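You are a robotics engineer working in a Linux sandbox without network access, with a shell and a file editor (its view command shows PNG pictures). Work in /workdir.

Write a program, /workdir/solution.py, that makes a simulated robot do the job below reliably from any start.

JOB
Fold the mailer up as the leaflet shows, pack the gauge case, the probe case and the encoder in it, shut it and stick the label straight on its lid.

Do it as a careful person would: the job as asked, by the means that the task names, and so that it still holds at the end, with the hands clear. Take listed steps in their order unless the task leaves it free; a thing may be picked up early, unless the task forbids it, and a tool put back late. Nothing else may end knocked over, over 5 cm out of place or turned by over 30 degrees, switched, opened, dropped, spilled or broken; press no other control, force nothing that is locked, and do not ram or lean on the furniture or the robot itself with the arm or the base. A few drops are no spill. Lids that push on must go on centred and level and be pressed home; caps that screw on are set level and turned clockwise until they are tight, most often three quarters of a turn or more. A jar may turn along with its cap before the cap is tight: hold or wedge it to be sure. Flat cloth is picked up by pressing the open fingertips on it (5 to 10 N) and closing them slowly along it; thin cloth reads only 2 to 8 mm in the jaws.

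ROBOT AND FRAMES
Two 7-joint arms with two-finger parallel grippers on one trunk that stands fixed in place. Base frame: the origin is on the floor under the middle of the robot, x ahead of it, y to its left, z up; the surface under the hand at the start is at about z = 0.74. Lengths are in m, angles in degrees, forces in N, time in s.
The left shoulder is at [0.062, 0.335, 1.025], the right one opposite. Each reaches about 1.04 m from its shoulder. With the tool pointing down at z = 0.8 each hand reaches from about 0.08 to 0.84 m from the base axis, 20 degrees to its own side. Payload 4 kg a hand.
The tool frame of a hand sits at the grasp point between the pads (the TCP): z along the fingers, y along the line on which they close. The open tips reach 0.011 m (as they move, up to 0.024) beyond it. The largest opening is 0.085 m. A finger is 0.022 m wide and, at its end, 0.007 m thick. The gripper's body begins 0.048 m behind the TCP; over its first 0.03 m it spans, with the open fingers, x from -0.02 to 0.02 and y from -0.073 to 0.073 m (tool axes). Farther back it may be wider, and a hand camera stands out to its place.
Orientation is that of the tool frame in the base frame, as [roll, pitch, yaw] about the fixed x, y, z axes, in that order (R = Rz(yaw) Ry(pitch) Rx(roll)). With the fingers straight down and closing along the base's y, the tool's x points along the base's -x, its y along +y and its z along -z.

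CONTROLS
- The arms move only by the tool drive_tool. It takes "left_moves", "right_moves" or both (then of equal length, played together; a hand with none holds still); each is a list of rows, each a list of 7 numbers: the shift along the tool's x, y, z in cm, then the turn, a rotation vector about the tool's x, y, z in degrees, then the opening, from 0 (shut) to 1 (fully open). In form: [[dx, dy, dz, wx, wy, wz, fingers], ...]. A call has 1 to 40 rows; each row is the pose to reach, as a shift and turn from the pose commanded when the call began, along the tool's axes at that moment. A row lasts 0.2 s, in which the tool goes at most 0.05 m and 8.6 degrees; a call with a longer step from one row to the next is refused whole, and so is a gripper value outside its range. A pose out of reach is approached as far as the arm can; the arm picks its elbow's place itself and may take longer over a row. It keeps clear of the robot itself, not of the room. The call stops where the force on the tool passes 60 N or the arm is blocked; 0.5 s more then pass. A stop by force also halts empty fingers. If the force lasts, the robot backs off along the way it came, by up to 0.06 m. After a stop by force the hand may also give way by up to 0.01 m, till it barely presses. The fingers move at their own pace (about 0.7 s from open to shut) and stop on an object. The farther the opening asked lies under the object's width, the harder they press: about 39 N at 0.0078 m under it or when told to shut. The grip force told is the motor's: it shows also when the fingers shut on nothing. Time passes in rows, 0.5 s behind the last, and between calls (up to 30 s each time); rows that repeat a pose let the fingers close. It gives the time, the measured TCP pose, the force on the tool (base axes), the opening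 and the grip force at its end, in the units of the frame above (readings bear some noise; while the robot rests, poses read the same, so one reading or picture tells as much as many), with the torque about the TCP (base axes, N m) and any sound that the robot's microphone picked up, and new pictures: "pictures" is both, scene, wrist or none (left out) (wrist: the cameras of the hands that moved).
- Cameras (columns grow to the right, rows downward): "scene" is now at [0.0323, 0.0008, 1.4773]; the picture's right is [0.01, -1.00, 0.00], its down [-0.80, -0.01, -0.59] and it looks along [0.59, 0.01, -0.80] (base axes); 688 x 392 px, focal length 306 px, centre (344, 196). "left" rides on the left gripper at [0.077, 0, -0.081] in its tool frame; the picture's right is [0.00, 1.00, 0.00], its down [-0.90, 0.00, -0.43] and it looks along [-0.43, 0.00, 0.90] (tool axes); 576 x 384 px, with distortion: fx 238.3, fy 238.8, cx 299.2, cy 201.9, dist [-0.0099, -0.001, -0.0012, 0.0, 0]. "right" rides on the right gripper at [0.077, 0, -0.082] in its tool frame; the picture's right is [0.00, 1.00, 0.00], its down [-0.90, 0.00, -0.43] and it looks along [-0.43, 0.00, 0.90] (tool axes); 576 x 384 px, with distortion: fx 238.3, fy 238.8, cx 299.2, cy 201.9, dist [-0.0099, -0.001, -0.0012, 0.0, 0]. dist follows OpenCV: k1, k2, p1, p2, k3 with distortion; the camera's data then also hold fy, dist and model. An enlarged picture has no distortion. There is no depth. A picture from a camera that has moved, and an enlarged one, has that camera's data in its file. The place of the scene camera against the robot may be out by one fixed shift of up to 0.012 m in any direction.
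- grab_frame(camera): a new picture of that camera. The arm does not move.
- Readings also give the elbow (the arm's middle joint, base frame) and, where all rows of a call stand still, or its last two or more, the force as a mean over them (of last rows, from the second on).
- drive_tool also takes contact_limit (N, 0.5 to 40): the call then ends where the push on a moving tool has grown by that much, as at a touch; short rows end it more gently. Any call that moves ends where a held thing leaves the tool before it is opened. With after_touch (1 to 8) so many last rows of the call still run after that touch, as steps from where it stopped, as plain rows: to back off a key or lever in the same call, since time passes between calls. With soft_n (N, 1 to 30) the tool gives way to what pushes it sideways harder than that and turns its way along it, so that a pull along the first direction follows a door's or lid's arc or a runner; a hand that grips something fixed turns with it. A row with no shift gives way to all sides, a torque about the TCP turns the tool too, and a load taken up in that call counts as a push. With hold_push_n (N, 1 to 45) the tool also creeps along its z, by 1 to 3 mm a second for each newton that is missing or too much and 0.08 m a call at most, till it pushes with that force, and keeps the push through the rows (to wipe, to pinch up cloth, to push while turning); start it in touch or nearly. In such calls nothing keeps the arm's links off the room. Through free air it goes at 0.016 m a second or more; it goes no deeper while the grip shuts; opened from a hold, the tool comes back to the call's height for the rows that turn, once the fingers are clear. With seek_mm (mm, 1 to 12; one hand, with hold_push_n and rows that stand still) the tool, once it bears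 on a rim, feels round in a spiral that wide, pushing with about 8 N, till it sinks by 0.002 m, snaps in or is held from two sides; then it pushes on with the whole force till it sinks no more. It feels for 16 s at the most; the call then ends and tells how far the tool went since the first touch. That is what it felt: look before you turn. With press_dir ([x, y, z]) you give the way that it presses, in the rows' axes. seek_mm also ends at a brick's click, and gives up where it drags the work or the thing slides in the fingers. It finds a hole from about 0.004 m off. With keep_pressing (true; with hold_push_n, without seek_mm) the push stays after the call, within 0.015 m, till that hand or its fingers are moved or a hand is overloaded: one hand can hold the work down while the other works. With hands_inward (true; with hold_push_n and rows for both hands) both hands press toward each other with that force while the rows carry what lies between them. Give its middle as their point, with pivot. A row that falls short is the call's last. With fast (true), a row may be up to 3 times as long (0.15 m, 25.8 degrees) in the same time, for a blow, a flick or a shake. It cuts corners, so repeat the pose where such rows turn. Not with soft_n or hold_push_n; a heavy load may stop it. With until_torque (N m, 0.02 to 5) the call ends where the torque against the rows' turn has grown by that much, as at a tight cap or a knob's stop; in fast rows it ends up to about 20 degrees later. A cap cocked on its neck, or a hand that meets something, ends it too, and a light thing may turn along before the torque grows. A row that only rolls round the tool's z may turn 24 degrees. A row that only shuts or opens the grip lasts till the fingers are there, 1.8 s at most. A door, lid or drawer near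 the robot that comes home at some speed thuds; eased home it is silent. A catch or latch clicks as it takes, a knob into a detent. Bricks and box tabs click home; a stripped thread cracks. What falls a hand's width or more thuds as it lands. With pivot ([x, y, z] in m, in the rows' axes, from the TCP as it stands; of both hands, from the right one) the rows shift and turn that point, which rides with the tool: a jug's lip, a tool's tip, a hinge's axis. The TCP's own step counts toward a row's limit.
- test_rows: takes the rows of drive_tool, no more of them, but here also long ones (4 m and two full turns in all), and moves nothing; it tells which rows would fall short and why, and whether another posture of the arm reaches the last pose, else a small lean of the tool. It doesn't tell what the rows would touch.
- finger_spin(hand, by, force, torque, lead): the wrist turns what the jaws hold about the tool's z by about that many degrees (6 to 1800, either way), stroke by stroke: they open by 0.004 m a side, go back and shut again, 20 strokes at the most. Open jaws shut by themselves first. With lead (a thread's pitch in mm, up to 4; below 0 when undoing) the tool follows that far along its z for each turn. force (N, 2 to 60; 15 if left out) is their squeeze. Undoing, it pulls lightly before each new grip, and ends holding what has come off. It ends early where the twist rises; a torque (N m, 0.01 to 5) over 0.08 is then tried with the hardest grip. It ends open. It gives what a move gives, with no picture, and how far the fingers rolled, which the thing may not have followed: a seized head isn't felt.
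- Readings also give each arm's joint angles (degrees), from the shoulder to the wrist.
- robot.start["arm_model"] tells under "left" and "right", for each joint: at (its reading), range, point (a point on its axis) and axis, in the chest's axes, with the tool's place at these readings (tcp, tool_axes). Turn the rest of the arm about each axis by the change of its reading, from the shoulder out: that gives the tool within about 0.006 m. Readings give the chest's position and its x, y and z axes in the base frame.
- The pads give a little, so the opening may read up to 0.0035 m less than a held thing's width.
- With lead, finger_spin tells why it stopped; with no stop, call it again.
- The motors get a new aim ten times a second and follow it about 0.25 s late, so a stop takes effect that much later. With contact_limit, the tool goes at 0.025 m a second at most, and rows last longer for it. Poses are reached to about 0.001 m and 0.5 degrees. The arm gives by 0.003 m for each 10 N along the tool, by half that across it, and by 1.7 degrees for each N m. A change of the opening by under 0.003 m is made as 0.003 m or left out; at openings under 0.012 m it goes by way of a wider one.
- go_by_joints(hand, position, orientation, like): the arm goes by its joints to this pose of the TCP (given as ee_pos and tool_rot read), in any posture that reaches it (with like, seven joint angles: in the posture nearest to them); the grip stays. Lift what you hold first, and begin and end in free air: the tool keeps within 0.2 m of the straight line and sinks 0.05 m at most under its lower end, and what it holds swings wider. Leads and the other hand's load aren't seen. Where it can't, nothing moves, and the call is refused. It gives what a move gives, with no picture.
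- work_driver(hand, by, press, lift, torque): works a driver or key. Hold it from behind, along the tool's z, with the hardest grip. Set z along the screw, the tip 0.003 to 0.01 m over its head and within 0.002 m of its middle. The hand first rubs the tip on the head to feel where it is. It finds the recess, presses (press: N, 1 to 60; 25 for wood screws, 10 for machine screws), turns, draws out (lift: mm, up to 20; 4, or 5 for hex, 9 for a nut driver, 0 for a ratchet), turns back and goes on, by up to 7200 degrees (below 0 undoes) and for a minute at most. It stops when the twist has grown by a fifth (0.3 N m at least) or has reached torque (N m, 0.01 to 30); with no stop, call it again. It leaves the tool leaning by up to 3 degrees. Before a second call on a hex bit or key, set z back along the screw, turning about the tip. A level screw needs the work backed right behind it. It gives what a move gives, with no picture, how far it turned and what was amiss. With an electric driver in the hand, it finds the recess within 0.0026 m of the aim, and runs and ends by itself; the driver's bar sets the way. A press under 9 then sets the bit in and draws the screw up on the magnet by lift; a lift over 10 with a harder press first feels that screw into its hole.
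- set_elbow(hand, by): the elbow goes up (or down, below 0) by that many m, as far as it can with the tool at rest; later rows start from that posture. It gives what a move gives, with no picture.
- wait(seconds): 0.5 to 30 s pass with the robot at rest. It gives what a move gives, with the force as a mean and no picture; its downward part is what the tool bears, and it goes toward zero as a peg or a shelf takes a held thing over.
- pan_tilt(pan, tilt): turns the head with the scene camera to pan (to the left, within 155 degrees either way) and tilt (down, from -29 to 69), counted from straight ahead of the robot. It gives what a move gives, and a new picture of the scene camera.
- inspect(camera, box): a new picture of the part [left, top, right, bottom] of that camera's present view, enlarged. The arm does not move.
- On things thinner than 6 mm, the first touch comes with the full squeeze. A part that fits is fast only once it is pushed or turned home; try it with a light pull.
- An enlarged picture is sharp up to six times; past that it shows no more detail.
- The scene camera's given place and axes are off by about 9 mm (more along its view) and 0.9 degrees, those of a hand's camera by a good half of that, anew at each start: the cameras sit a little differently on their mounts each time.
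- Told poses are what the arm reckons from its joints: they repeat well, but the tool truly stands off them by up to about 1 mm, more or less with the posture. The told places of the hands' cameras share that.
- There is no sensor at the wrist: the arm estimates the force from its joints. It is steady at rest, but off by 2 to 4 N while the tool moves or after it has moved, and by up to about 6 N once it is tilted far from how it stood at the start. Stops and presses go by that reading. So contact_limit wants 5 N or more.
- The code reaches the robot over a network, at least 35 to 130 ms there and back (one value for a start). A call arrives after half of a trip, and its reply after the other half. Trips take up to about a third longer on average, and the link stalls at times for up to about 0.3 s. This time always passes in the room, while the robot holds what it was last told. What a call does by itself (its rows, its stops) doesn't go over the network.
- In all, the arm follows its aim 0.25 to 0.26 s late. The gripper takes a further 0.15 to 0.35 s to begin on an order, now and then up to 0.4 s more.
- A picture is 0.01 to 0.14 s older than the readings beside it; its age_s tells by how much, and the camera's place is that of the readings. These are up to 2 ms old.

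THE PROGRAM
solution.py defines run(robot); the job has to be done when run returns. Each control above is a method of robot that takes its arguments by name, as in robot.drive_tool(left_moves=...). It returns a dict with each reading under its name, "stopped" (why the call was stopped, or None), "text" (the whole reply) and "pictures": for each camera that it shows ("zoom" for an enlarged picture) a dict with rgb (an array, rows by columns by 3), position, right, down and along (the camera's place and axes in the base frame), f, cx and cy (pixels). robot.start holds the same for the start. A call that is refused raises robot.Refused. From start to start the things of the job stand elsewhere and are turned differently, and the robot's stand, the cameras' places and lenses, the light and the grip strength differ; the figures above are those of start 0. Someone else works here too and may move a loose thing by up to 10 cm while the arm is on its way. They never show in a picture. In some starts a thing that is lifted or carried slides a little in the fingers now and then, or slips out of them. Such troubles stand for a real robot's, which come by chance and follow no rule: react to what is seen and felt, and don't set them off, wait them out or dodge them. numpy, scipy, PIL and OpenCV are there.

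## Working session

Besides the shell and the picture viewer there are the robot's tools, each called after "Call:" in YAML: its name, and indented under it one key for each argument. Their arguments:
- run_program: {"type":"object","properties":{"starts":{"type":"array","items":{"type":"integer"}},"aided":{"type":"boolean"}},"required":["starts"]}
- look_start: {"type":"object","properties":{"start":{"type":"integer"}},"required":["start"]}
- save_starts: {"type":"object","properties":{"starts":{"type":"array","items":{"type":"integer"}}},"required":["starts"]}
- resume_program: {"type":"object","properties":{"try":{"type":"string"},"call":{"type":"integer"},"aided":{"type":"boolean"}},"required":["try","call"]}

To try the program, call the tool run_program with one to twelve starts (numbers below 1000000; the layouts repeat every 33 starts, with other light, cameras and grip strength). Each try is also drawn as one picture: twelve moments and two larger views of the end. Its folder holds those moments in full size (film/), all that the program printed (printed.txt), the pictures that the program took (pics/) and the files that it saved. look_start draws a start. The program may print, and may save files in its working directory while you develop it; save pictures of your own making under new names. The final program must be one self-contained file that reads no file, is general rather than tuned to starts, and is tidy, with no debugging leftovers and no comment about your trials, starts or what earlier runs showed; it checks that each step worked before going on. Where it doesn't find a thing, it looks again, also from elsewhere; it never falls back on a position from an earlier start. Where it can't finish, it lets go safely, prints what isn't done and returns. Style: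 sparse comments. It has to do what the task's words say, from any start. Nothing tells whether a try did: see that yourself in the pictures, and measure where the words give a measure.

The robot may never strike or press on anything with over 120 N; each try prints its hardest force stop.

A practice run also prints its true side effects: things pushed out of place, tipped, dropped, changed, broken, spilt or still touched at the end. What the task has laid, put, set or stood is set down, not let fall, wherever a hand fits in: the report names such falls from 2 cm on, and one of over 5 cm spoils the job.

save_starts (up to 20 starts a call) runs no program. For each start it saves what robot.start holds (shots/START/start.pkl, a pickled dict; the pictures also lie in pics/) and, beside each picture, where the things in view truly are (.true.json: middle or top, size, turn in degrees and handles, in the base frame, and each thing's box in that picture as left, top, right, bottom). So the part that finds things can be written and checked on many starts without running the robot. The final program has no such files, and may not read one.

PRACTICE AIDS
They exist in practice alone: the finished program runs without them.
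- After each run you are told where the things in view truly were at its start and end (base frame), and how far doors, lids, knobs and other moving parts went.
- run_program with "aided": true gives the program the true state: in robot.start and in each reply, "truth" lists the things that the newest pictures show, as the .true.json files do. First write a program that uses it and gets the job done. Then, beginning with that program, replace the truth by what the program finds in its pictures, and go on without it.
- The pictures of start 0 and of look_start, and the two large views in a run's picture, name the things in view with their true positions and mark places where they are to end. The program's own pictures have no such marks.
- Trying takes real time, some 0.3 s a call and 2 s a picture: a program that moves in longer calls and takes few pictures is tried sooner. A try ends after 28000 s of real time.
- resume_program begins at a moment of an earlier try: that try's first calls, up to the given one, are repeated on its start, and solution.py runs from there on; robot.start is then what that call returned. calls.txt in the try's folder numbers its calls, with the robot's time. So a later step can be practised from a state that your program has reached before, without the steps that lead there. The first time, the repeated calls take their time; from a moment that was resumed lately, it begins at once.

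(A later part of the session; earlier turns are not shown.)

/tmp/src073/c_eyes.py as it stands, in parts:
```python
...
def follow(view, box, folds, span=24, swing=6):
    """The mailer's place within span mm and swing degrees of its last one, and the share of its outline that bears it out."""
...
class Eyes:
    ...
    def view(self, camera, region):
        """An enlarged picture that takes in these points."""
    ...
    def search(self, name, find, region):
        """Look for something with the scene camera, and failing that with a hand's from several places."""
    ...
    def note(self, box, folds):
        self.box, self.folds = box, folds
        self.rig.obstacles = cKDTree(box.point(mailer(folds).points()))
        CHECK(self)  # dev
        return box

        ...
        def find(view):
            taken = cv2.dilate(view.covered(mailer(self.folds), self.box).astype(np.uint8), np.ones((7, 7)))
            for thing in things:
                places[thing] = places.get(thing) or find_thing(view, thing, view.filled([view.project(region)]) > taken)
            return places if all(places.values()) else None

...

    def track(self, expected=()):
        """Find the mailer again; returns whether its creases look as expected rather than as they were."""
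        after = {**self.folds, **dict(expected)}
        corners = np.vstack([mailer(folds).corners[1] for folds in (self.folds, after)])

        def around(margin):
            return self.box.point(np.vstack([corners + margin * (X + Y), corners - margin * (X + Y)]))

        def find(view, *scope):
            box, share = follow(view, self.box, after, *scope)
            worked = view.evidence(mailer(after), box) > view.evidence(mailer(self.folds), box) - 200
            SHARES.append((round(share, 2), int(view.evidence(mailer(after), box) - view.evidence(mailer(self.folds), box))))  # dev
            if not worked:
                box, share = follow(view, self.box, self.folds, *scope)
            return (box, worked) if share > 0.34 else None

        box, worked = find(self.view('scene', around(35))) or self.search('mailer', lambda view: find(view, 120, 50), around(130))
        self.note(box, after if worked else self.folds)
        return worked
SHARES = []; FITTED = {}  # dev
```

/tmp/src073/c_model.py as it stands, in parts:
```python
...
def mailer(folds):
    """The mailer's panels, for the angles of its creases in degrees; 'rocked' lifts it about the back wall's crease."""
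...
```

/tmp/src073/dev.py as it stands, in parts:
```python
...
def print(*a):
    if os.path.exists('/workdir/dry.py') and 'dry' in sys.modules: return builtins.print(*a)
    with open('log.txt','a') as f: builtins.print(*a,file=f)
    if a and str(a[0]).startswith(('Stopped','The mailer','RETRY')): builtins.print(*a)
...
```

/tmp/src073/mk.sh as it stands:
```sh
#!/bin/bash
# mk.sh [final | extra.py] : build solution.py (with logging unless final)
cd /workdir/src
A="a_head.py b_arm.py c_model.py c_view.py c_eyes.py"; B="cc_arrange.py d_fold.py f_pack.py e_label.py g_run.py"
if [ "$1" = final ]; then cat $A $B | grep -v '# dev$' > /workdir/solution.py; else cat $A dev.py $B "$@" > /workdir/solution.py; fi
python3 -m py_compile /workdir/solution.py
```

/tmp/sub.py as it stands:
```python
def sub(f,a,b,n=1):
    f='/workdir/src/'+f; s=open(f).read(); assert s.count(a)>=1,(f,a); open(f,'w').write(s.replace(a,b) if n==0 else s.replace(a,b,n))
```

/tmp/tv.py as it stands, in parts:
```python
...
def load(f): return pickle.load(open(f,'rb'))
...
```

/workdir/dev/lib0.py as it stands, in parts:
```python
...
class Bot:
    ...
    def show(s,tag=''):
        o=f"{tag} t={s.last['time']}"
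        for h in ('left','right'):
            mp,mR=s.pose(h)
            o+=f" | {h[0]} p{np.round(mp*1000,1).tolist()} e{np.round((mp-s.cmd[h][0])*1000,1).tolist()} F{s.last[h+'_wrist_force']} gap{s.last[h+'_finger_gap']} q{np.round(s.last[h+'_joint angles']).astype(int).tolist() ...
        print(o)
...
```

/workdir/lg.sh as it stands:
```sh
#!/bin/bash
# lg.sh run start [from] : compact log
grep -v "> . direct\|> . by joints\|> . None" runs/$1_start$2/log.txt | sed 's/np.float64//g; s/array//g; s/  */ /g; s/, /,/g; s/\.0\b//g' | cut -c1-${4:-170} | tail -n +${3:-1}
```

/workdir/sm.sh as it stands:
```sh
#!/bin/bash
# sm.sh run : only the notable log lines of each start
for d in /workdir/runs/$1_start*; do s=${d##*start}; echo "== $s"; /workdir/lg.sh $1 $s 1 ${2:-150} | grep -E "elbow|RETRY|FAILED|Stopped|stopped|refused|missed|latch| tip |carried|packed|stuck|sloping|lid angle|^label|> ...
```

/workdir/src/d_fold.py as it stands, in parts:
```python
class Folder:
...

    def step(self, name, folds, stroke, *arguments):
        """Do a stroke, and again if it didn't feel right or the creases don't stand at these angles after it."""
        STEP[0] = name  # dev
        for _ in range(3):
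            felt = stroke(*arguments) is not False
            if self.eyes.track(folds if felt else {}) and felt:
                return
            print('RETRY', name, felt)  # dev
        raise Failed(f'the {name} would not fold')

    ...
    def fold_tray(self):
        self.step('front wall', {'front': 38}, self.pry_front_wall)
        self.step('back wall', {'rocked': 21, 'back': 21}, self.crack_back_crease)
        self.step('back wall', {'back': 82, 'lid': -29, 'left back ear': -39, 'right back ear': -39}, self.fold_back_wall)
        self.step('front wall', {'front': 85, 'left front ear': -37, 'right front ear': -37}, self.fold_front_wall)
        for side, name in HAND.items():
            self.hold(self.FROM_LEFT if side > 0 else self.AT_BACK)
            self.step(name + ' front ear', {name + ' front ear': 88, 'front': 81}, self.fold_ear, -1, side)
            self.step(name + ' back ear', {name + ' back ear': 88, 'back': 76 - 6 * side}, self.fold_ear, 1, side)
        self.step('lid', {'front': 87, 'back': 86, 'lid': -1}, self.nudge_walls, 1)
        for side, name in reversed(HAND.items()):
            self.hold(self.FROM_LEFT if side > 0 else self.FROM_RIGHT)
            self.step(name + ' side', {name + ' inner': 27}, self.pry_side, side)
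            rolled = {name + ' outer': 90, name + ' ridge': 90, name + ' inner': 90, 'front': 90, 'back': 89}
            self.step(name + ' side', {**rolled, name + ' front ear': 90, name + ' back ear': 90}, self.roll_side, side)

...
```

Call:
run_program:
  starts: [28,35,51,53,57,50]
  aided: true

```text
start 28: the program ran to its end; ended at 383 s after 207 calls; force stops 0; side effects: none; picture: runs/079_start28/film.png
truly, at the start (base frame, m): mailer middle [0.62, -0.027, 0.741], turned 78.0 degrees; gauge case middle [0.546, 0.297, 0.748], turned -80.0 degrees; mailer inside top [0.616, -0.026, 0.743], turned 78.0 degrees; probe case middle [0.825, 0.29, 0.748], turned -44.0 degrees; encoder middle [0.527, 0.427, 0.748], turned -89.0 degrees; label middle [0.604, -0.428, 0.815], turned -115.0 degrees; mailer right inner wall middle [0.666, 0.195, 0.741], turned to 0.0 degrees (shut 90.0, open 0.0); mailer right back ear middle [0.547, 0.126, 0.741], turned to 0.0 degrees (shut 90.0, open 0.0); mailer right lid wing middle [0.443, 0.138, 0.741], turned to 0.0 degrees (shut 90.0, open 0.0); mailer right wall top middle [0.658, 0.156, 0.741], turned to 0.0 degrees (shut 90.0, open 0.0); mailer left back ear middle [0.491, -0.138, 0.741], turned to 0.0 degrees (shut 90.0, open 0.0); mailer left lid wing middle [0.391, -0.107, 0.741], turned to 0.0 degrees (shut 90.0, open 0.0); mailer right outer wall middle [0.65, 0.116, 0.741], turned to -0.0 degrees (shut 90.0, open 0.0); mailer left outer wall middle [0.59, -0.17, 0.741], turned to 0.0 degrees (shut 90.0, open 0.0); mailer left wall top middle [0.581, -0.21, 0.741], turned to 0.0 degrees (shut 90.0, open 0.0); mailer back wall middle [0.518, -0.006, 0.741], turned to -0.0 degrees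 (shut 90.0, open 0.0)
truly, at the end (base frame, m): mailer middle [0.534, 0.033, 0.769], turned -89.0 degrees; gauge case middle [0.651, 0.405, 0.748], turned -80.0 degrees; mailer inside top [0.538, 0.033, 0.769], turned -89.0 degrees; probe case middle [0.781, 0.37, 0.748], turned -44.0 degrees; encoder middle [0.527, 0.427, 0.748], turned -89.0 degrees; label middle [0.604, -0.428, 0.815], turned -115.0 degrees; mailer left front ear middle [0.455, 0.167, 0.829], turned to 0.2 degrees (shut 90.0, open 0.0); mailer left inner wall middle [0.531, 0.26, 0.771], turned to -0.0 degrees (shut 90.0, open 0.0); mailer left wall top middle [0.531, 0.22, 0.771], turned to 0.3 degrees (shut 90.0, open 0.0); mailer right front ear middle [0.459, -0.103, 0.829], turned to 0.0 degrees (shut 90.0, open 0.0); mailer right inner wall middle [0.539, -0.194, 0.771], turned to -0.0 degrees (shut 90.0, open 0.0); mailer left outer wall middle [0.531, 0.179, 0.77], turned to 1.0 degrees (shut 90.0, open 0.0); label feeder middle [0.634, -0.442, 0.777], turned -115.0 degrees; mailer right wall top middle [0.538, -0.154, 0.771], turned to 0.3 degrees (shut 90.0, open 0.0); mailer front wall middle [0.457, 0.032, 0.83], turned to 38.5 degrees (shut 90.0, open 0.0); mailer right outer wall middle [0.537, -0.113, 0.77], turned to 1.0 degrees (shut 90.0, open 0.0)
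truly, parts that move: mailer right inner wall turns from 90 (shut) to 0 (open) degrees: 0 at the start, 0 to 0 on the way, -0 at the end; mailer right back ear turns from 90 (shut) to 0 (open) degrees: 0 at the start, 0 to 0.3 on the way, 0.3 at the end; mailer right lid wing turns from 90 (shut) to 0 (open) degrees: 0 at the start, 0 to 0.3 on the way, 0.3 at the end; mailer right wall top turns from 90 (shut) to 0 (open) degrees: 0 at the start, 0 to 0.3 on the way, 0.3 at the end; mailer left back ear turns from 90 (shut) to 0 (open) degrees: 0 at the start, 0 to 0.4 on the way, 0.3 at the end; mailer left lid wing turns from 90 (shut) to 0 (open) degrees: 0 at the start, 0 to 0.6 on the way, 0.5 at the end; mailer right outer wall turns from 90 (shut) to 0 (open) degrees: -0 at the start, -0 to 3.1 on the way, 1 at the end; mailer left outer wall turns from 90 (shut) to 0 (open) degrees: 0 at the start, 0 to 2.9 on the way, 1 at the end
RETRY back wall True
Stopped: the mailer was not found. Not done: fold the mailer, pack the three things, shut the lid, stick the label on.

start 35: the program ran to its end; ended at 989 s after 437 calls; force stops 0; side effects: none; picture: runs/079_start35/film.png
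truly, at the start (base frame, m): mailer middle [0.49, 0.131, 0.741], turned -103.0 degrees; gauge case middle [0.695, 0.289, 0.748], turned -147.0 degrees; mailer inside top [0.494, 0.13, 0.743], turned -103.0 degrees; probe case middle [0.844, 0.318, 0.748], turned 131.0 degrees; encoder middle [0.712, 0.498, 0.748], turned 82.0 degrees; label middle [0.774, -0.351, 0.815], turned -125.0 degrees; mailer right front ear middle [0.36, 0.022, 0.741], turned to -0.0 degrees (shut 90.0, open 0.0); mailer right wall top middle [0.449, -0.052, 0.741], turned to 0.0 degrees (shut 90.0, open 0.0); mailer right outer wall middle [0.458, -0.012, 0.741], turned to -0.0 degrees (shut 90.0, open 0.0); mailer right inner wall middle [0.44, -0.091, 0.741], turned to 0.0 degrees (shut 90.0, open 0.0); mailer left inner wall middle [0.54, 0.352, 0.741], turned to 0.0 degrees (shut 90.0, open 0.0); mailer front wall middle [0.389, 0.154, 0.741], turned to 0.0 degrees (shut 90.0, open 0.0); mailer right back ear middle [0.56, -0.024, 0.741], turned to 0.0 degrees (shut 90.0, open 0.0); mailer left wall top middle [0.531, 0.313, 0.741], turned to 0.0 degrees (shut 90.0, open 0.0); mailer left outer wall middle [0.522, 0.273, 0.741], turned to -0.0 degrees (shut 90.0, open 0.0); mailer left front ear middle [0.42, 0.285, 0.741], turned to -0.0 degrees (shut 90.0, open 0.0)
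truly, at the end (base frame, m): label middle [0.479, 0.025, 0.816], turned -92.0 degrees; mailer left wall top middle [0.482, 0.151, 0.817], turned to 90.2 degrees (shut 90.0, open 0.0); mailer left outer wall middle [0.483, 0.155, 0.779], turned to 89.6 degrees (shut 90.0, open 0.0); mailer left inner wall middle [0.482, 0.147, 0.779], turned to 89.2 degrees (shut 90.0, open 0.0); mailer right wall top middle [0.476, -0.059, 0.817], turned to 88.8 degrees (shut 90.0, open 0.0); mailer lid middle [0.479, 0.046, 0.814], turned to 91.1 degrees (shut 90.0, open 0.0); mailer right outer wall middle [0.476, -0.062, 0.779], turned to 89.6 degrees (shut 90.0, open 0.0); mailer right lid wing middle [0.477, -0.05, 0.786], turned to 92.3 degrees (shut 90.0, open 0.0); mailer right inner wall middle [0.476, -0.055, 0.78], turned to 90.6 degrees (shut 90.0, open 0.0); mailer front wall middle [0.412, 0.048, 0.779], turned to 89.4 degrees (shut 90.0, open 0.0); mailer tuck flap middle [0.415, 0.048, 0.778], turned to 88.6 degrees (shut 90.0, open 0.0)
truly, parts that move: mailer right front ear turns from 90 (shut) to 0 (open) degrees: -0 at the start, -78.5 to 168.8 on the way, 89.6 at the end; mailer right wall top turns from 90 (shut) to 0 (open) degrees: 0 at the start, 0 to 91.6 on the way, 88.8 at the end; mailer right outer wall turns from 90 (shut) to 0 (open) degrees: -0 at the start, -0 to 90.4 on the way, 89.6 at the end; mailer right inner wall turns from 90 (shut) to 0 (open) degrees: 0 at the start, -0.1 to 123.4 on the way, 90.6 at the end; mailer left inner wall turns from 90 (shut) to 0 (open) degrees: 0 at the start, 0 to 122.9 on the way, 89.2 at the end; mailer front wall turns from 90 (shut) to 0 (open) degrees: 0 at the start, -0.2 to 161.7 on the way, 89.4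 at the end; mailer right back ear turns from 90 (shut) to 0 (open) degrees: 0 at the start, -78.8 to 167.5 on the way, 89.6 at the end; mailer left wall top turns from 90 (shut) to 0 (open) degrees: 0 at the start, -0.5 to 92.7 on the way, 90.2 at the end
The mailer is folded, packed, shut and labelled.

start 51: the program ran to its end; ended at 1018 s after 452 calls; force stops 0; side effects: none; picture: runs/079_start51/film.png
truly, at the start (base frame, m): mailer middle [0.609, -0.11, 0.741], turned -86.0 degrees; gauge case middle [0.696, 0.348, 0.748], turned 99.0 degrees; mailer inside top [0.613, -0.11, 0.743], turned -86.0 degrees; probe case middle [0.756, 0.447, 0.748], turned -8.0 degrees; encoder middle [0.745, 0.176, 0.748], turned 91.0 degrees; label middle [0.735, -0.347, 0.815], turned -114.0 degrees; mailer right front ear middle [0.516, -0.252, 0.741], turned to -0.0 degrees (shut 90.0, open 0.0); mailer front wall middle [0.506, -0.117, 0.741], turned to 0.0 degrees (shut 90.0, open 0.0); mailer right outer wall middle [0.619, -0.256, 0.741], turned to 0.0 degrees (shut 90.0, open 0.0); mailer right wall top middle [0.622, -0.297, 0.741], turned to 0.0 degrees (shut 90.0, open 0.0); mailer right inner wall middle [0.625, -0.337, 0.741], turned to 0.0 degrees (shut 90.0, open 0.0); mailer right back ear middle [0.721, -0.238, 0.741], turned to 0.0 degrees (shut 90.0, open 0.0); mailer left front ear middle [0.497, 0.017, 0.741], turned to -0.0 degrees (shut 90.0, open 0.0); mailer back wall middle [0.713, -0.103, 0.741], turned to -0.0 degrees (shut 90.0, open 0.0); mailer left outer wall middle [0.599, 0.035, 0.741], turned to 0.0 degrees (shut 90.0, open 0.0); mailer left inner wall middle [0.593, 0.116, 0.741], turned to 0.0 degrees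 (shut 90.0, open 0.0)
truly, at the end (base frame, m): label middle [0.502, 0.011, 0.816], turned -90.0 degrees; mailer left wall top middle [0.501, 0.139, 0.817], turned to 89.1 degrees (shut 90.0, open 0.0); mailer left inner wall middle [0.501, 0.135, 0.78], turned to 90.4 degrees (shut 90.0, open 0.0); mailer right wall top middle [0.501, -0.072, 0.817], turned to 87.8 degrees (shut 90.0, open 0.0); mailer right outer wall middle [0.501, -0.075, 0.779], turned to 89.6 degrees (shut 90.0, open 0.0); mailer right inner wall middle [0.501, -0.068, 0.78], turned to 91.6 degrees (shut 90.0, open 0.0); mailer lid middle [0.501, 0.034, 0.814], turned to 91.2 degrees (shut 90.0, open 0.0)
truly, parts that move: mailer right front ear turns from 90 (shut) to 0 (open) degrees: -0 at the start, -78 to 170.1 on the way, 89.6 at the end; mailer front wall turns from 90 (shut) to 0 (open) degrees: 0 at the start, -0.7 to 161.5 on the way, 89.4 at the end; mailer right outer wall turns from 90 (shut) to 0 (open) degrees: 0 at the start, 0 to 90.3 on the way, 89.6 at the end; mailer right wall top turns from 90 (shut) to 0 (open) degrees: 0 at the start, 0 to 91 on the way, 87.8 at the end; mailer right inner wall turns from 90 (shut) to 0 (open) degrees: 0 at the start, 0 to 122.3 on the way, 91.6 at the end; mailer right back ear turns from 90 (shut) to 0 (open) degrees: 0 at the start, -78.9 to 165.3 on the way, 89.6 at the end; mailer left front ear turns from 90 (shut) to 0 (open) degrees: -0 at the start, -78 to 170.9 on the way, 89.6 at the end; mailer back wall turns from 90 (shut) to 0 (open) degrees: -0 at the start, -0 to 162.1 on the way, 90.8 at the end
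RETRY front wall True
The mailer is folded, packed, shut and labelled.

start 53: the program ran to its end; ended at 1084 s after 490 calls; force stops 0; side effects: none; picture: runs/079_start53/film.png
truly, at the start (base frame, m): mailer middle [0.534, -0.07, 0.741], turned -130.0 degrees; gauge case middle [0.575, 0.327, 0.748], turned -154.0 degrees; mailer inside top [0.537, -0.073, 0.743], turned -130.0 degrees; probe case middle [0.712, 0.347, 0.748], turned 51.0 degrees; encoder middle [0.82, 0.269, 0.748], turned -32.0 degrees; label middle [0.645, -0.489, 0.815], turned -109.0 degrees; mailer right outer wall middle [0.44, -0.182, 0.741], turned to -0.0 degrees (shut 90.0, open 0.0); mailer right wall top middle [0.414, -0.213, 0.741], turned to 0.0 degrees (shut 90.0, open 0.0); mailer left front ear middle [0.542, 0.099, 0.741], turned to -0.0 degrees (shut 90.0, open 0.0); mailer right inner wall middle [0.388, -0.244, 0.741], turned to 0.0 degrees (shut 90.0, open 0.0); mailer right front ear middle [0.368, -0.107, 0.741], turned to -0.0 degrees (shut 90.0, open 0.0); mailer right back ear middle [0.525, -0.24, 0.741], turned to 0.0 degrees (shut 90.0, open 0.0); mailer left inner wall middle [0.68, 0.104, 0.741], turned to 0.0 degrees (shut 90.0, open 0.0); mailer left wall top middle [0.654, 0.073, 0.741], turned to 0.0 degrees (shut 90.0, open 0.0); mailer front wall middle [0.454, -0.003, 0.741], turned to 0.0 degrees (shut 90.0, open 0.0); mailer back wall middle [0.614, -0.137, 0.741], turned to -0.0 degrees (shut 90.0, open 0.0)
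truly, at the end (base frame, m): label middle [0.479, 0.019, 0.816], turned -92.0 degrees; mailer left wall top middle [0.484, 0.145, 0.816], turned to 90.3 degrees (shut 90.0, open 0.0); mailer left outer wall middle [0.484, 0.148, 0.779], turned to 89.6 degrees (shut 90.0, open 0.0); mailer left inner wall middle [0.484, 0.141, 0.779], turned to 89.1 degrees (shut 90.0, open 0.0); mailer right wall top middle [0.477, -0.065, 0.817], turned to 89.0 degrees (shut 90.0, open 0.0); mailer lid middle [0.481, 0.04, 0.814], turned to 91.2 degrees (shut 90.0, open 0.0); mailer right outer wall middle [0.477, -0.069, 0.779], turned to 89.6 degrees (shut 90.0, open 0.0); label feeder middle [0.676, -0.5, 0.777], turned -109.0 degrees; mailer right inner wall middle [0.477, -0.062, 0.78], turned to 90.4 degrees (shut 90.0, open 0.0)
truly, parts that move: mailer right outer wall turns from 90 (shut) to 0 (open) degrees: -0 at the start, -0 to 90.3 on the way, 89.6 at the end; mailer right wall top turns from 90 (shut) to 0 (open) degrees: 0 at the start, 0 to 91.8 on the way, 89 at the end; mailer left front ear turns from 90 (shut) to 0 (open) degrees: -0 at the start, -78.8 to 168.7 on the way, 89.6 at the end; mailer right inner wall turns from 90 (shut) to 0 (open) degrees: 0 at the start, -0.1 to 121.8 on the way, 90.4 at the end; mailer right front ear turns from 90 (shut) to 0 (open) degrees: -0 at the start, -78.8 to 168 on the way, 89.6 at the end; mailer right back ear turns from 90 (shut) to 0 (open) degrees: 0 at the start, -78.8 to 166 on the way, 89.6 at the end; mailer left inner wall turns from 90 (shut) to 0 (open) degrees: 0 at the start, -0.1 to 122.4 on the way, 89.1 at the end; mailer left wall top turns from 90 (shut) to 0 (open) degrees: 0 at the start,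 0 to 92.7 on the way, 90.3 at the end
The mailer is folded, packed, shut and labelled.

start 57: the program ran to its end; ended at 1072 s after 465 calls; force stops 0; side effects: none; picture: runs/079_start57/film.png
truly, at the start (base frame, m): mailer middle [0.526, 0.107, 0.741], turned -61.0 degrees; gauge case middle [0.537, 0.553, 0.748], turned 28.0 degrees; mailer inside top [0.53, 0.109, 0.743], turned -61.0 degrees; probe case middle [0.413, 0.487, 0.748], turned -127.0 degrees; encoder middle [0.557, 0.397, 0.748], turned 43.0 degrees; label middle [0.594, -0.327, 0.815], turned -72.0 degrees; mailer right front ear middle [0.5, -0.061, 0.741], turned to -0.0 degrees (shut 90.0, open 0.0); mailer front wall middle [0.435, 0.057, 0.741], turned to 0.0 degrees (shut 90.0, open 0.0); mailer right outer wall middle [0.596, -0.021, 0.741], turned to -0.0 degrees (shut 90.0, open 0.0); mailer right wall top middle [0.615, -0.057, 0.741], turned to 0.0 degrees (shut 90.0, open 0.0); mailer right inner wall middle [0.635, -0.093, 0.741], turned to 0.0 degrees (shut 90.0, open 0.0); mailer right back ear middle [0.681, 0.037, 0.741], turned to 0.0 degrees (shut 90.0, open 0.0); mailer left inner wall middle [0.418, 0.306, 0.741], turned to 0.0 degrees (shut 90.0, open 0.0); mailer left front ear middle [0.371, 0.177, 0.741], turned to -0.0 degrees (shut 90.0, open 0.0); mailer left lid wing middle [0.648, 0.316, 0.741], turned to 0.0 degrees (shut 90.0, open 0.0); mailer back wall middle [0.618, 0.157, 0.741], turned to -0.0 degrees (shut 90.0, open 0.0)
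truly, at the end (base frame, m): mailer middle [0.444, 0.069, 0.741], turned -90.0 degrees; label middle [0.443, 0.048, 0.816], turned -91.0 degrees; mailer left wall top middle [0.445, 0.174, 0.816], turned to 90.4 degrees (shut 90.0, open 0.0); mailer left inner wall middle [0.445, 0.17, 0.779], turned to 89.0 degrees (shut 90.0, open 0.0); label feeder middle [0.625, -0.317, 0.777], turned -72.0 degrees; mailer lid middle [0.444, 0.069, 0.814], turned to 91.1 degrees (shut 90.0, open 0.0); mailer right wall top middle [0.444, -0.037, 0.817], turned to 88.7 degrees (shut 90.0, open 0.0); mailer front wall middle [0.377, 0.069, 0.779], turned to 89.4 degrees (shut 90.0, open 0.0); mailer tuck flap middle [0.38, 0.069, 0.778], turned to 88.6 degrees (shut 90.0, open 0.0); mailer back wall middle [0.51, 0.068, 0.779], turned to 91.0 degrees (shut 90.0, open 0.0)
truly, parts that move: mailer right front ear turns from 90 (shut) to 0 (open) degrees: -0 at the start, -78.5 to 171.5 on the way, 89.6 at the end; mailer front wall turns from 90 (shut) to 0 (open) degrees: 0 at the start, -0.2 to 161.7 on the way, 89.4 at the end; mailer right outer wall turns from 90 (shut) to 0 (open) degrees: -0 at the start, -0 to 90.3 on the way, 89.6 at the end; mailer right wall top turns from 90 (shut) to 0 (open) degrees: 0 at the start, 0 to 92.1 on the way, 88.7 at the end; mailer right inner wall turns from 90 (shut) to 0 (open) degrees: 0 at the start, -0.1 to 122.8 on the way, 90.8 at the end; mailer right back ear turns from 90 (shut) to 0 (open) degrees: 0 at the start, -78.8 to 163.3 on the way, 89.6 at the end; mailer left inner wall turns from 90 (shut) to 0 (open) degrees: 0 at the start, 0 to 124.7 on the way, 89 at the end; mailer left front ear turns from 90 (shut) to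 0 (open) degrees: -0 at the start, -78.5 to 169.4 on the way, 89.6 at the end
The mailer is folded, packed, shut and labelled.

start 50: the program ran to its end; ended at 1112 s after 483 calls; force stops 0; side effects: none; picture: runs/079_start50/film.png
truly, at the start (base frame, m): mailer middle [0.566, -0.121, 0.741], turned 30.0 degrees; gauge case middle [0.706, 0.352, 0.748], turned -38.0 degrees; mailer inside top [0.564, -0.118, 0.743], turned 30.0 degrees; probe case middle [0.532, 0.289, 0.748], turned -167.0 degrees; encoder middle [0.753, 0.114, 0.748], turned -154.0 degrees; label middle [0.511, -0.48, 0.815], turned -125.0 degrees; mailer left outer wall middle [0.439, -0.195, 0.741], turned to 0.0 degrees (shut 90.0, open 0.0); mailer left front ear middle [0.501, -0.278, 0.741], turned to -0.0 degrees (shut 90.0, open 0.0); mailer left wall top middle [0.404, -0.215, 0.741], turned to 0.0 degrees (shut 90.0, open 0.0); mailer front wall middle [0.618, -0.211, 0.741], turned to 0.0 degrees (shut 90.0, open 0.0); mailer tuck flap middle [0.412, 0.143, 0.741], turned to -0.0 degrees (shut 90.0, open 0.0); mailer left inner wall middle [0.369, -0.235, 0.741], turned to 0.0 degrees (shut 90.0, open 0.0); mailer right lid wing middle [0.57, 0.121, 0.741], turned to 0.0 degrees (shut 90.0, open 0.0); mailer left back ear middle [0.397, -0.1, 0.741], turned to 0.0 degrees (shut 90.0, open 0.0); mailer back wall middle [0.513, -0.031, 0.741], turned to -0.0 degrees (shut 90.0, open 0.0); mailer lid middle [0.462, 0.057, 0.741], turned to 0.0 degrees (shut 90.0, open 0.0)
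truly, at the end (base frame, m): label middle [0.444, 0.014, 0.816], turned -90.0 degrees; mailer left wall top middle [0.443, 0.139, 0.817], turned to 89.8 degrees (shut 90.0, open 0.0); label feeder middle [0.538, -0.499, 0.777], turned -125.0 degrees; mailer left outer wall middle [0.443, 0.143, 0.779], turned to 89.6 degrees (shut 90.0, open 0.0); mailer left inner wall middle [0.443, 0.135, 0.78], turned to 89.6 degrees (shut 90.0, open 0.0); mailer right wall top middle [0.445, -0.071, 0.817], turned to 89.4 degrees (shut 90.0, open 0.0); mailer right outer wall middle [0.445, -0.074, 0.779], turned to 89.6 degrees (shut 90.0, open 0.0); mailer lid middle [0.444, 0.034, 0.814], turned to 91.2 degrees (shut 90.0, open 0.0); mailer right inner wall middle [0.445, -0.067, 0.78], turned to 90.0 degrees (shut 90.0, open 0.0)
truly, parts that move: mailer left outer wall turns from 90 (shut) to 0 (open) degrees: 0 at the start, 0 to 90.4 on the way, 89.6 at the end; mailer left front ear turns from 90 (shut) to 0 (open) degrees: -0 at the start, -78.8 to 170.8 on the way, 89.6 at the end; mailer left wall top turns from 90 (shut) to 0 (open) degrees: 0 at the start, -0.1 to 93.1 on the way, 89.8 at the end; mailer front wall turns from 90 (shut) to 0 (open) degrees: 0 at the start, -0.1 to 161.8 on the way, 89.4 at the end; mailer tuck flap turns from 90 (shut) to 0 (open) degrees: -0 at the start, -0 to 142.1 on the way, 88.4 at the end; mailer left inner wall turns from 90 (shut) to 0 (open) degrees: 0 at the start, 0 to 123.5 on the way, 89.6 at the end; mailer right lid wing turns from 90 (shut) to 0 (open) degrees: 0 at the start, -0.3 to 172 on the way, 91.8 at the end; mailer left back ear turns from 90 (shut) to 0 (open) degrees: 0 at the start, -78.8 to 169.3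 on the way, 89.6 at the end
The mailer is folded, packed, shut and labelled.
```

```bash
cd /workdir; ./lg.sh 079 28 | tail -22; echo; ./lg.sh 079 51 | grep -B6 -A6 RETRY; ./sm.sh 079 | cut -c1-500
```

```text
 16 prepare [0.98] e[-1.1,1.6,0] t125 [0.581,-0.02] 34 
 > l [] 
 18 prepare [0.96] e[-1.2,0.5,-0.4] t152 [0.556,-0.001] 3 
 > l [] 
 20 prepare [0.96] e[-1.9,0.4,0.2] t176 [0.54,0.007] -17 
 > l [] 
 22 prepare [0.97] e[-1.5,0.1,0.1] t201 [0.529,0.01] -33 
 > l [] 
 24 prepare [0.98] e[-1,-0.9,0.1] t227 [0.502,0.028] -79 
 > l [] 
 26 prepare [0.98] e[-0.8,-1.1,0.1] t249 [0.494,0.034] -87 
 > l [] 
 28 prepare [0.96] e[-0.7,-1,0] t270 [0.492,0.034] -89 
 > l [] 
 30 hold [((0.86),0)] e[-0.4,-1.3,0] t280 L[-2,3,28] [0.492,0.034] -89 
 31 front wall [((0.68),5906)] e[-0.4,-1,-0.1] t296 L[5,0,24] [0.498,0.035] -89 fw=39
 32 back wall [((0.53),-23256)] e[-0.2,-1.4,-0] t328 [0.52,0.034] -89 fw=39
RETRY back wall True
FAILED ['run','fold_tray','step','crack_back_crease','hold','track','search']
 q l[12,67,-14,51,-13,68,-106] ey0.26 r[0,6,5,90,0,83,95] ey-0.34
 failed t362 L[-1,3,27] [0.527,0.034] -89 24 bw=24 fw=38 low=3 row=3
Stopped: the mailer was not found. Not done: fold the mailer,pack the three things,shut the lid,stick the label on.

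 16 prepare [0.99] e[1.8,0.2,-0.1] t118 [0.501,0.027] -91 
 > l [] 
 18 prepare [0.99] e[1.5,0.4,-0] t140 [0.491,0.037] -90 
 > l [] 
 20 hold [((0.86),0)] e[1.8,0.3,-0.1] t149 L[-3,3,28] [0.491,0.037] -90 
 21 front wall [((0.5),-9924)] e[1.9,0.3,-0] t165 L[2,0,26] [0.494,0.036] -90 
RETRY front wall True
 22 front wall [((0.69),6000)] e[1.9,0.3,-0.2] t176 L[8,0,23] [0.498,0.037] -90 fw=41
 23 back wall [((0.8),15873)] e[1.5,-8.4,-0.1] t210 [0.509,0.036] -91 28 fw=41
 24 hold [((0.8),0)] e[1.8,0.5,-0.1] t225 R[-1,-3,28] [0.501,0.037] -91 bw=27 fw=40
 wall tip 19.2 [ 2. 1. 40.]
 25 back wall [((0.77),5451)] e[1.7,0.6,-0.1] t261 [0.5,0.035] -91 bw=83 fw=40 lbe=-40 lid=-28 rbe=-40
 26 hold [((0.83),0)] e[2,0.2,0.1] t267 R[1,-3,27] [0.5,0.036] -91 bw=83 fw=40 lbe=-40 lid=-28 rbe=-40
== 28
 elbow pan __init__ 0 0.46 [-32,33,-50,86,26,73,158]| elbow set run 0.46 0.38 [-13,26,-18,87,8,68,174]| RETRY back wall True| FAILED ['run','fold_tray','step','crack_back_crease','hold','track','search']| Stopped: the mailer was not found. Not done: fold the mailer,pack the three things,shut the lid,stick the label on.| 
== 35
 19.2 elbow dri fold_front_wall 0.25 0.43 [-16,54,-56,109,46,34,120]| 23.6 L L elbow dri take 0.36 0.43 [-20,41,-18,102,37,30,125]| label [-1.7,0.9,0.6]| > r ((0.2),0,1,45,45,6) | S stuck [0.6,2.6,-1.1] [1] ([2.8,2.1,76],(-0.3),2)| 
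== 50
 elbow go_ take_posture 0.35 0.43 [-32,26,-60,84,23,83,62]| elbow set stand_clear 0.39 0.35 [-20,7,-17,89,2,84,30]| 19.5 22.9 L > l refused [ -6. 17. -18. 85. 5. 79. -102.] [ 13. 16. 19. 89. 157. -79. 10.] | L elbow set stand_clear 0.42 0.4 [-49,12,-54,88,10,85,112]| elbow set stand_clear 0.42 0.4 [-49,13,-55,88,11,85,111]| label [-2.2,0.1,-0.5]| > r ((1.8),0,1,58,45,6) | S S stuck [1.5,1,-0.7] [1] ([20.2,0,76],(-0.5),2)| 
== 51
RETRY front wall True| 19.2 24 L L label [1.2,0.4,0.2]| > r ((0.1),0,1,45,45,6) | S stuck [1.7,3.9,-1] [0.99] ([0.9,3.5,76],(0.3),2)| 
== 53
 elbow go_ take_posture 0.33 0.43 [-32,26,-60,84,22,83,62]| elbow dri make_room 0.15 0.43 [-32,26,-59,84,22,83,63]| 19.2 23.6 L L label [-0.3,1.2,-0.1]| > r ((0.3),0,1,45,45,6) | S S stuck [1.3,0.4,-0.5] [1] ([1.3,-1.5,76],(0.1),2)| 
== 57
 > r travel missed ([3,-0,2],[-1,0,-1])| 19.6 elbow dri fold_front_wall 0.25 0.44 [-19,50,-56,118,49,27,114]| 22.5 L L elbow dri take 0.36 0.45 [-27,38,-15,109,33,23,139]| elbow dri take 0.45 0.44 [-25,37,-14,113,36,19,137]| > l row 5 : the held thing left the tool ([10,14,2],[-1,-0,-2])| elbow dri take 0.36 0.44 [-25,38,-15,109,37,24,127]| elbow set stand_clear 0.4 0.36 [-30,8,-30,89,4,84,90]| label [0.4,-0.8,0.2]| > r ((1.9),0,1,45,45,6) | > r refused [-28. 5. -31. 117. -33. 18. -45.] [ -44. 5
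```

```bash
cd /workdir; cat > /tmp/show.py <<'EOF'
import sys,pickle,cv2,numpy as np
run=sys.argv[1]; ims=[]
for n in sys.argv[2:]:
    d=pickle.load(open(f'/workdir/runs/{run}/d{int(n):03d}.pkl','rb')); im=cv2.resize(d['zoom']['rgb'],(640,int(640*d['zoom']['rgb'].shape[0]/d['zoom']['rgb'].shape[1])))
    cv2.putText(im,f"{n} {d['tag']}",(5,22),0,0.7,(255,0,0),2); ims.append(im)
    print(n,{k:(t['centre'],t.get('now'),t.get('tilt')) for k,t in d['truth'].items() if k in('mailer','mailer back wall','mailer lid','mailer tuck flap','mailer front wall')})
H=max(i.shape[0] for i in ims); out=np.zeros((H*((len(ims)+1)//2),1280,3),np.uint8)
for k,i in enumerate(ims): out[H*(k//2):H*(k//2)+i.shape[0],640*(k%2):640*(k%2)+640]=i
cv2.imwrite('/tmp/show.png',out[...,::-1])
EOF
python3 /tmp/show.py 079_start28 31 32 33 34; cat src/c_model.py | sed -n 60,150p
```

```text
31 {'mailer': ([0.498, 0.035, 0.742], None, 0), 'mailer back wall': ([0.603, 0.036, 0.741], 0.0, None), 'mailer lid': ([0.705, 0.037, 0.741], 0.0, None), 'mailer front wall': ([0.403, 0.034, 0.765], 39.0, None)}
32 {'mailer': ([0.52, 0.034, 0.742], None, 0), 'mailer front wall': ([0.424, 0.033, 0.765], 38.9, None)}
33 {'mailer': ([0.527, 0.034, 0.769], None, 24), 'mailer back wall': ([0.625, 0.036, 0.742], 24.2, None), 'mailer lid': ([0.727, 0.037, 0.742], 0.3, None), 'mailer front wall': ([0.449, 0.033, 0.83], 38.5, None)}
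34 {'mailer': ([0.527, 0.034, 0.769], None, 24), 'mailer back wall': ([0.625, 0.036, 0.742], 24.2, None), 'mailer lid': ([0.727, 0.037, 0.742], 0.3, None), 'mailer front wall': ([0.449, 0.033, 0.83], 38.5, None)}
        self.following = np.concatenate([np.roll(ring, -1) for ring in self.rings])

    def outlines(self):
        return [self.corners[1, ring] for ring in self.rings]

    def points(self):
        """Points spread over the slabs."""
        rims = [np.linspace(outline, np.roll(outline, -1, 0), 12).reshape(-1, 3) for outline in self.outlines()]
        return np.vstack([np.linspace(rim, rim.mean(0), 5).reshape(-1, 3) for rim in rims])


def prism(outline, bottom, top):
    return Solid([np.array([[(*corner, z) for corner in outline] for z in (bottom, top)])])


def block(length, width, bottom, top):
    return prism(rectangle(length, width), bottom, top)


def mailer(folds):
    """The mailer's panels, for the angles of its creases in degrees; 'rocked' lifts it about the back wall's crease."""
    folds = defaultdict(float, folds)
    top = lid(folds['lid'], 1, folds['back'])
    slabs = [Panel(1.5 * Z, Y, X, Z).slab(rectangle(132.8, 216.8)),
             wall(-1, folds['front']).slab([(63.5, 0), *mirrored((67, -8), (74.7, -11.5), (74.7, -104.9), (0, -104.9))]),
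             wall(1, folds['back']).slab(mirrored((0, 104.9), (75, 104.9))),
             top.slab(mirrored((0, 97), (129.8, 97))),
             top.next(129.8, folds['tuck']).slab(mirrored((0, 92.2), (48, 92.2), (62.5, 86), (68.2, 72)))]
    for side, name in HAND.items():
        outer = side_wall(side, folds[name + ' outer'])
        ridge = outer.next(75, folds[name + ' ridge'])
        slabs += [outer.slab(mirrored((0, 67.5), (75, 67.5))),
                  ridge.slab(mirrored((0, 63.6), (6.7, 63.6))),
                  ridge.next(6.7, folds[name + ' inner']).slab(mirrored((0, 63.6), (72.2, 60.6))),
                  lid(folds['lid'], side, folds['back']).beside(97, folds[name + ' wing']).slab(
                      [(0, 1.5), (21.2, 8.4), (31.5, 15.5), (49.6, 34.4), (65, 56.6), (65, 100), (0, 122)])]
        slabs += [ear(end, side, folds[place], folds[f'{name} {place} ear']).slab(
            [(0, 2), (56, 2), (61.2, 7), (61.2, 56.2), (37.5, 69.7), (0, 73)]) for end, place in ENDS.items()]
    solid, crease = Solid(slabs), wall(1, 0).origin
    solid.corners = (solid.corners - crease) @ turn(X, folds['rocked']) + crease
    return solid


class Frame:
    """A place and heading on the table, with its own axes in millimetres."""

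    def __init__(self, x, y, yaw):
        self.origin, self.yaw, self.axes = np.array([x, y, TABLE]), yaw, turn(Z, yaw)

    def point(self, local):
        local = np.asarray(local, float)
        return self.origin + local @ self.axes.T[:local.shape[-1]] / 1000

    def local(self, point):
        return 1000 * (np.asarray(point) - self.origin) @ self.axes

    def tip(self, local, axes, gap=0.0):
        """The tool pose that has the point between the fingertips there."""
        return self.point(local - tip_reach(gap) * axes[:, 2]), self.axes @ axes, gap / 85

    def toward(self, other, part):
        return Frame(*(self.origin + part * (other.origin - self.origin))[:2], self.yaw + part * wrap(other.yaw - self.yaw))

    def moved(self, x, y, yaw):
        return Frame(*self.point((x, y))[:2], self.yaw + yaw)

    def near(self, other, millimetres, degrees, period=360):
        return np.linalg.norm(self.local(other.origin)) < millimetres and abs(wrap(other.yaw - self.yaw, period)) < degrees


class Thing:
    """One of the three things to pack: its colour and size, and its place and tilt in the mailer."""

    HEIGHT = 17.0

    def __init__(self, name, colour, length, width, corner, slot, tilt):
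        self.name, self.colour, self.slot, self.tilt = name, colour, slot, tilt
        self.length, self.width, self.corner = length, width, corner

    def solid(self, bottom=0):
        """The shape that it shows, with its rounded edges."""
        x, y, cut = self.length / 2 - 1, self.width / 2 - 0.6, self.corner
        return prism(mirrored((-x, y - cut), (cut - x, y), (x - cut, y), (x, y - cut)), bottom, bottom + self.HEIGHT - 1.3)

    def outline(self, place, margin=0):
        return place.point(rectangle(self.length + 2 * margin, self.width + 2 * margin))


THINGS = (Thing('gauge case', 'brown', 90, 50, 1.5, slot=-58, tilt=20),
          Thing('probe case', 'blue', 100, 36, 1.5, slot=66, tilt=-20),
          Thing('encoder', 'black', 60, 40, 5, slot=7, tilt=0))
```

View /tmp/show.png

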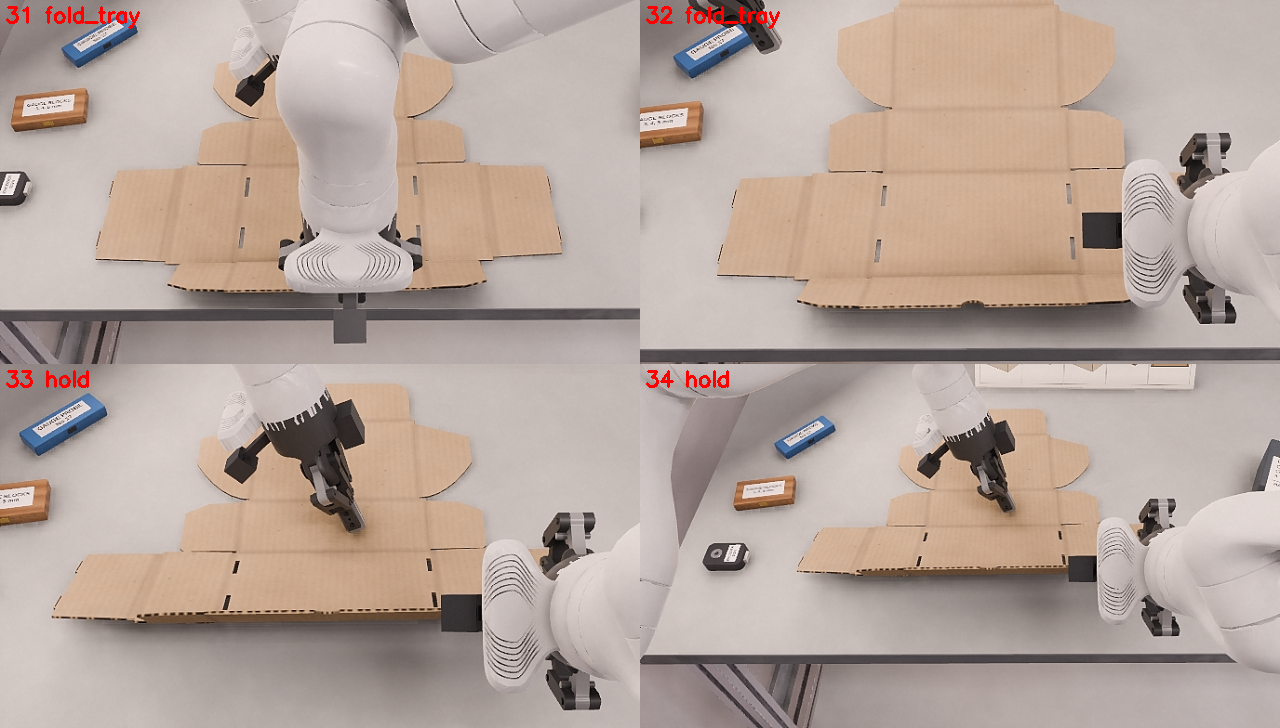

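```bash
cd /workdir/src; python3 - <<'EOF'
import sys; sys.path.insert(0,'/tmp')
from sub import sub
sub('c_eyes.py','''    def track(self, expected=()):
        """Find the mailer again; returns whether its creases look as expected rather than as they were."""
        after = {**self.folds, **dict(expected)}
        corners = np.vstack([mailer(folds).corners[1] for folds in (self.folds, after)])
''','''    def track(self, *outcomes):
        """Find the mailer again; returns whether its creases look as in one of these outcomes rather than as they were."""
        states = [*({**self.folds, **outcome} for outcome in outcomes), self.folds]
        corners = np.vstack([mailer(folds).corners[1] for folds in states])
''')
sub('c_eyes.py','''            box, share = follow(view, self.box, after, *scope)
            worked = view.evidence(mailer(after), box) > view.evidence(mailer(self.folds), box) - 200
            SHARES.append((round(share, 2), int(view.evidence(mailer(after), box) - view.evidence(mailer(self.folds), box))))  # dev
            if not worked:
                box, share = follow(view, self.box, self.folds, *scope)
            return (box, worked) if share > 0.34 else None

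        box, worked = find(self.view('scene', around(35))) or self.search('mailer', lambda view: find(view, 120, 50), around(130))
        self.note(box, after if worked else self.folds)
        return worked
''','''            for number, folds in enumerate(states):
                box, share = follow(view, self.box, folds, *scope)
                evidence = [view.evidence(mailer(state), box) for state in states[number:]]
                SHARES[:] = [(number, round(float(share), 2), *(int(evidence[0] - e) for e in evidence[1:]))]  # dev
                if evidence[0] > max(evidence) - 200:
                    return (box, folds) if share > 0.34 else None

        self.note(*find(self.view('scene', around(35))) or self.search('mailer', lambda view: find(view, 120, 50), around(130)))
        return self.folds is not states[-1]
''')
sub('d_fold.py','''    def step(self, name, folds, stroke, *arguments):
        """Do a stroke, and again if it didn't feel right or the creases don't stand at these angles after it."""''','''    def step(self, name, folds, stroke, *arguments, or_else=()):
        """Do a stroke, and again if it didn't feel right or the creases don't stand at these angles after it."""''')
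sub('d_fold.py','''            if self.eyes.track(folds if felt else {}) and felt:
''','''            if self.eyes.track(*[folds, *or_else] if felt else []):
''')
sub('d_fold.py',"""self.step('back wall', {'rocked': 21, 'back': 21}, self.crack_back_crease)""","""self.step('back wall', {'rocked': 21, 'back': 21}, self.crack_back_crease, or_else=[{'back': 23}])""")
EOF
grep -n "track(" *.py | grep -v "chain\|self.track\|def track"; cd ..; src/mk.sh; cat /tmp/tt.py; sed -n '/def evidence/,/^    def /p' src/c_view.py
```

```text
d_fold.py:35:            self.eyes.track()
d_fold.py:52:            if self.eyes.track(*[folds, *or_else] if felt else []):
e_label.py:129:        self.eyes.track()
f_pack.py:94:            self.eyes.track()
f_pack.py:110:        self.eyes.track()
t1.py:7:    f=Folder(rig,eyes); f.fold_tray(); f.fold_lid(); rig.stand_clear(); eyes.track()
t1.py:8:    Packer(rig,eyes,a).pack(); rig.stand_clear(); eyes.track(); zoom(rig,f.box,'packed',200)
t1.py:9:    f.shut(); rig.stand_clear(); eyes.track()
t1.py:10:    L=Labeller(rig); l=eyes.label_closely(); print('label',tof('label') and off(tof('label'),l)); L.take(l,f.box); L.stick(f.box); rig.stand_clear(); eyes.track()
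# tracker regression on saved pictures: uses the next picture's folds (what was accepted) and the truth
import pickle,cv2,numpy as np,importlib.util,glob,sys,collections,os
spec=importlib.util.spec_from_file_location('s',os.environ.get('SOL','/workdir/solution.py')); S=importlib.util.module_from_spec(spec); spec.loader.exec_module(S)
cv2.setNumThreads(1)
for run in sys.argv[1:]:
  D=[pickle.load(open(f,'rb')) for f in sorted(glob.glob(f'runs/{run}/d*.pkl'))]; A=[]; ev=[]
  for d,n in zip(D,D[1:]):
    if d['tag'] not in('hold','fold_tray','fold_lid','pack','shut','stick') or d['cam']!='scene': continue
    v=S.View(d['zoom'],d['errors']['scene']); B=S.Frame(*d['box']); folds=n['folds'] if n['tag']!='hold' else {**n['folds'],**({} if 'rocked' not in n['folds'] or n['folds']['rocked'] or 'lid' in n['folds'] else {'rocked':21,'back':21})} if d['tag']!='hold' else d['folds']
    if d['tag']=='hold': folds=d['folds']
    b,sh=S.follow(v,B,folds); T=S.box_from_truth({'truth':list(d['truth'].values())})
    if folds!=d['folds']: ev.append(int(v.evidence(S.mailer(folds),b)-v.evidence(S.mailer(d['folds']),b)))
    if T and not folds.get('rocked'): e=S.off(T,b); A.append([sh,np.hypot(*e[:2]),abs(e[2])])
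  A=np.array(A); print(run,len(A),'share',np.percentile(A[:,0],[0,50]).round(2),'mm',np.percentile(A[:,1],[50,100]).round(1),'deg',A[:,2].max(),sorted(ev)[:5])
    def evidence(self, solid, place):
        """How much the picture speaks for card in this shape."""
        return np.where(self.colour['brown'] > 1, 1, -0.5)[self.covered(solid, place)].sum()


def sample(image, pixels, outside=np.nan):
    flat = pixels.reshape(-1, pixels.shape[-2], 2).astype(np.float32)
    return cv2.remap(image, flat, None, cv2.INTER_LINEAR, borderValue=outside).reshape(pixels.shape[:-1])


class Outline:
    """Points along a solid's silhouette in a picture, and their outward normals."""

    def __init__(self, view, solid, pixels, spacing=5):
```

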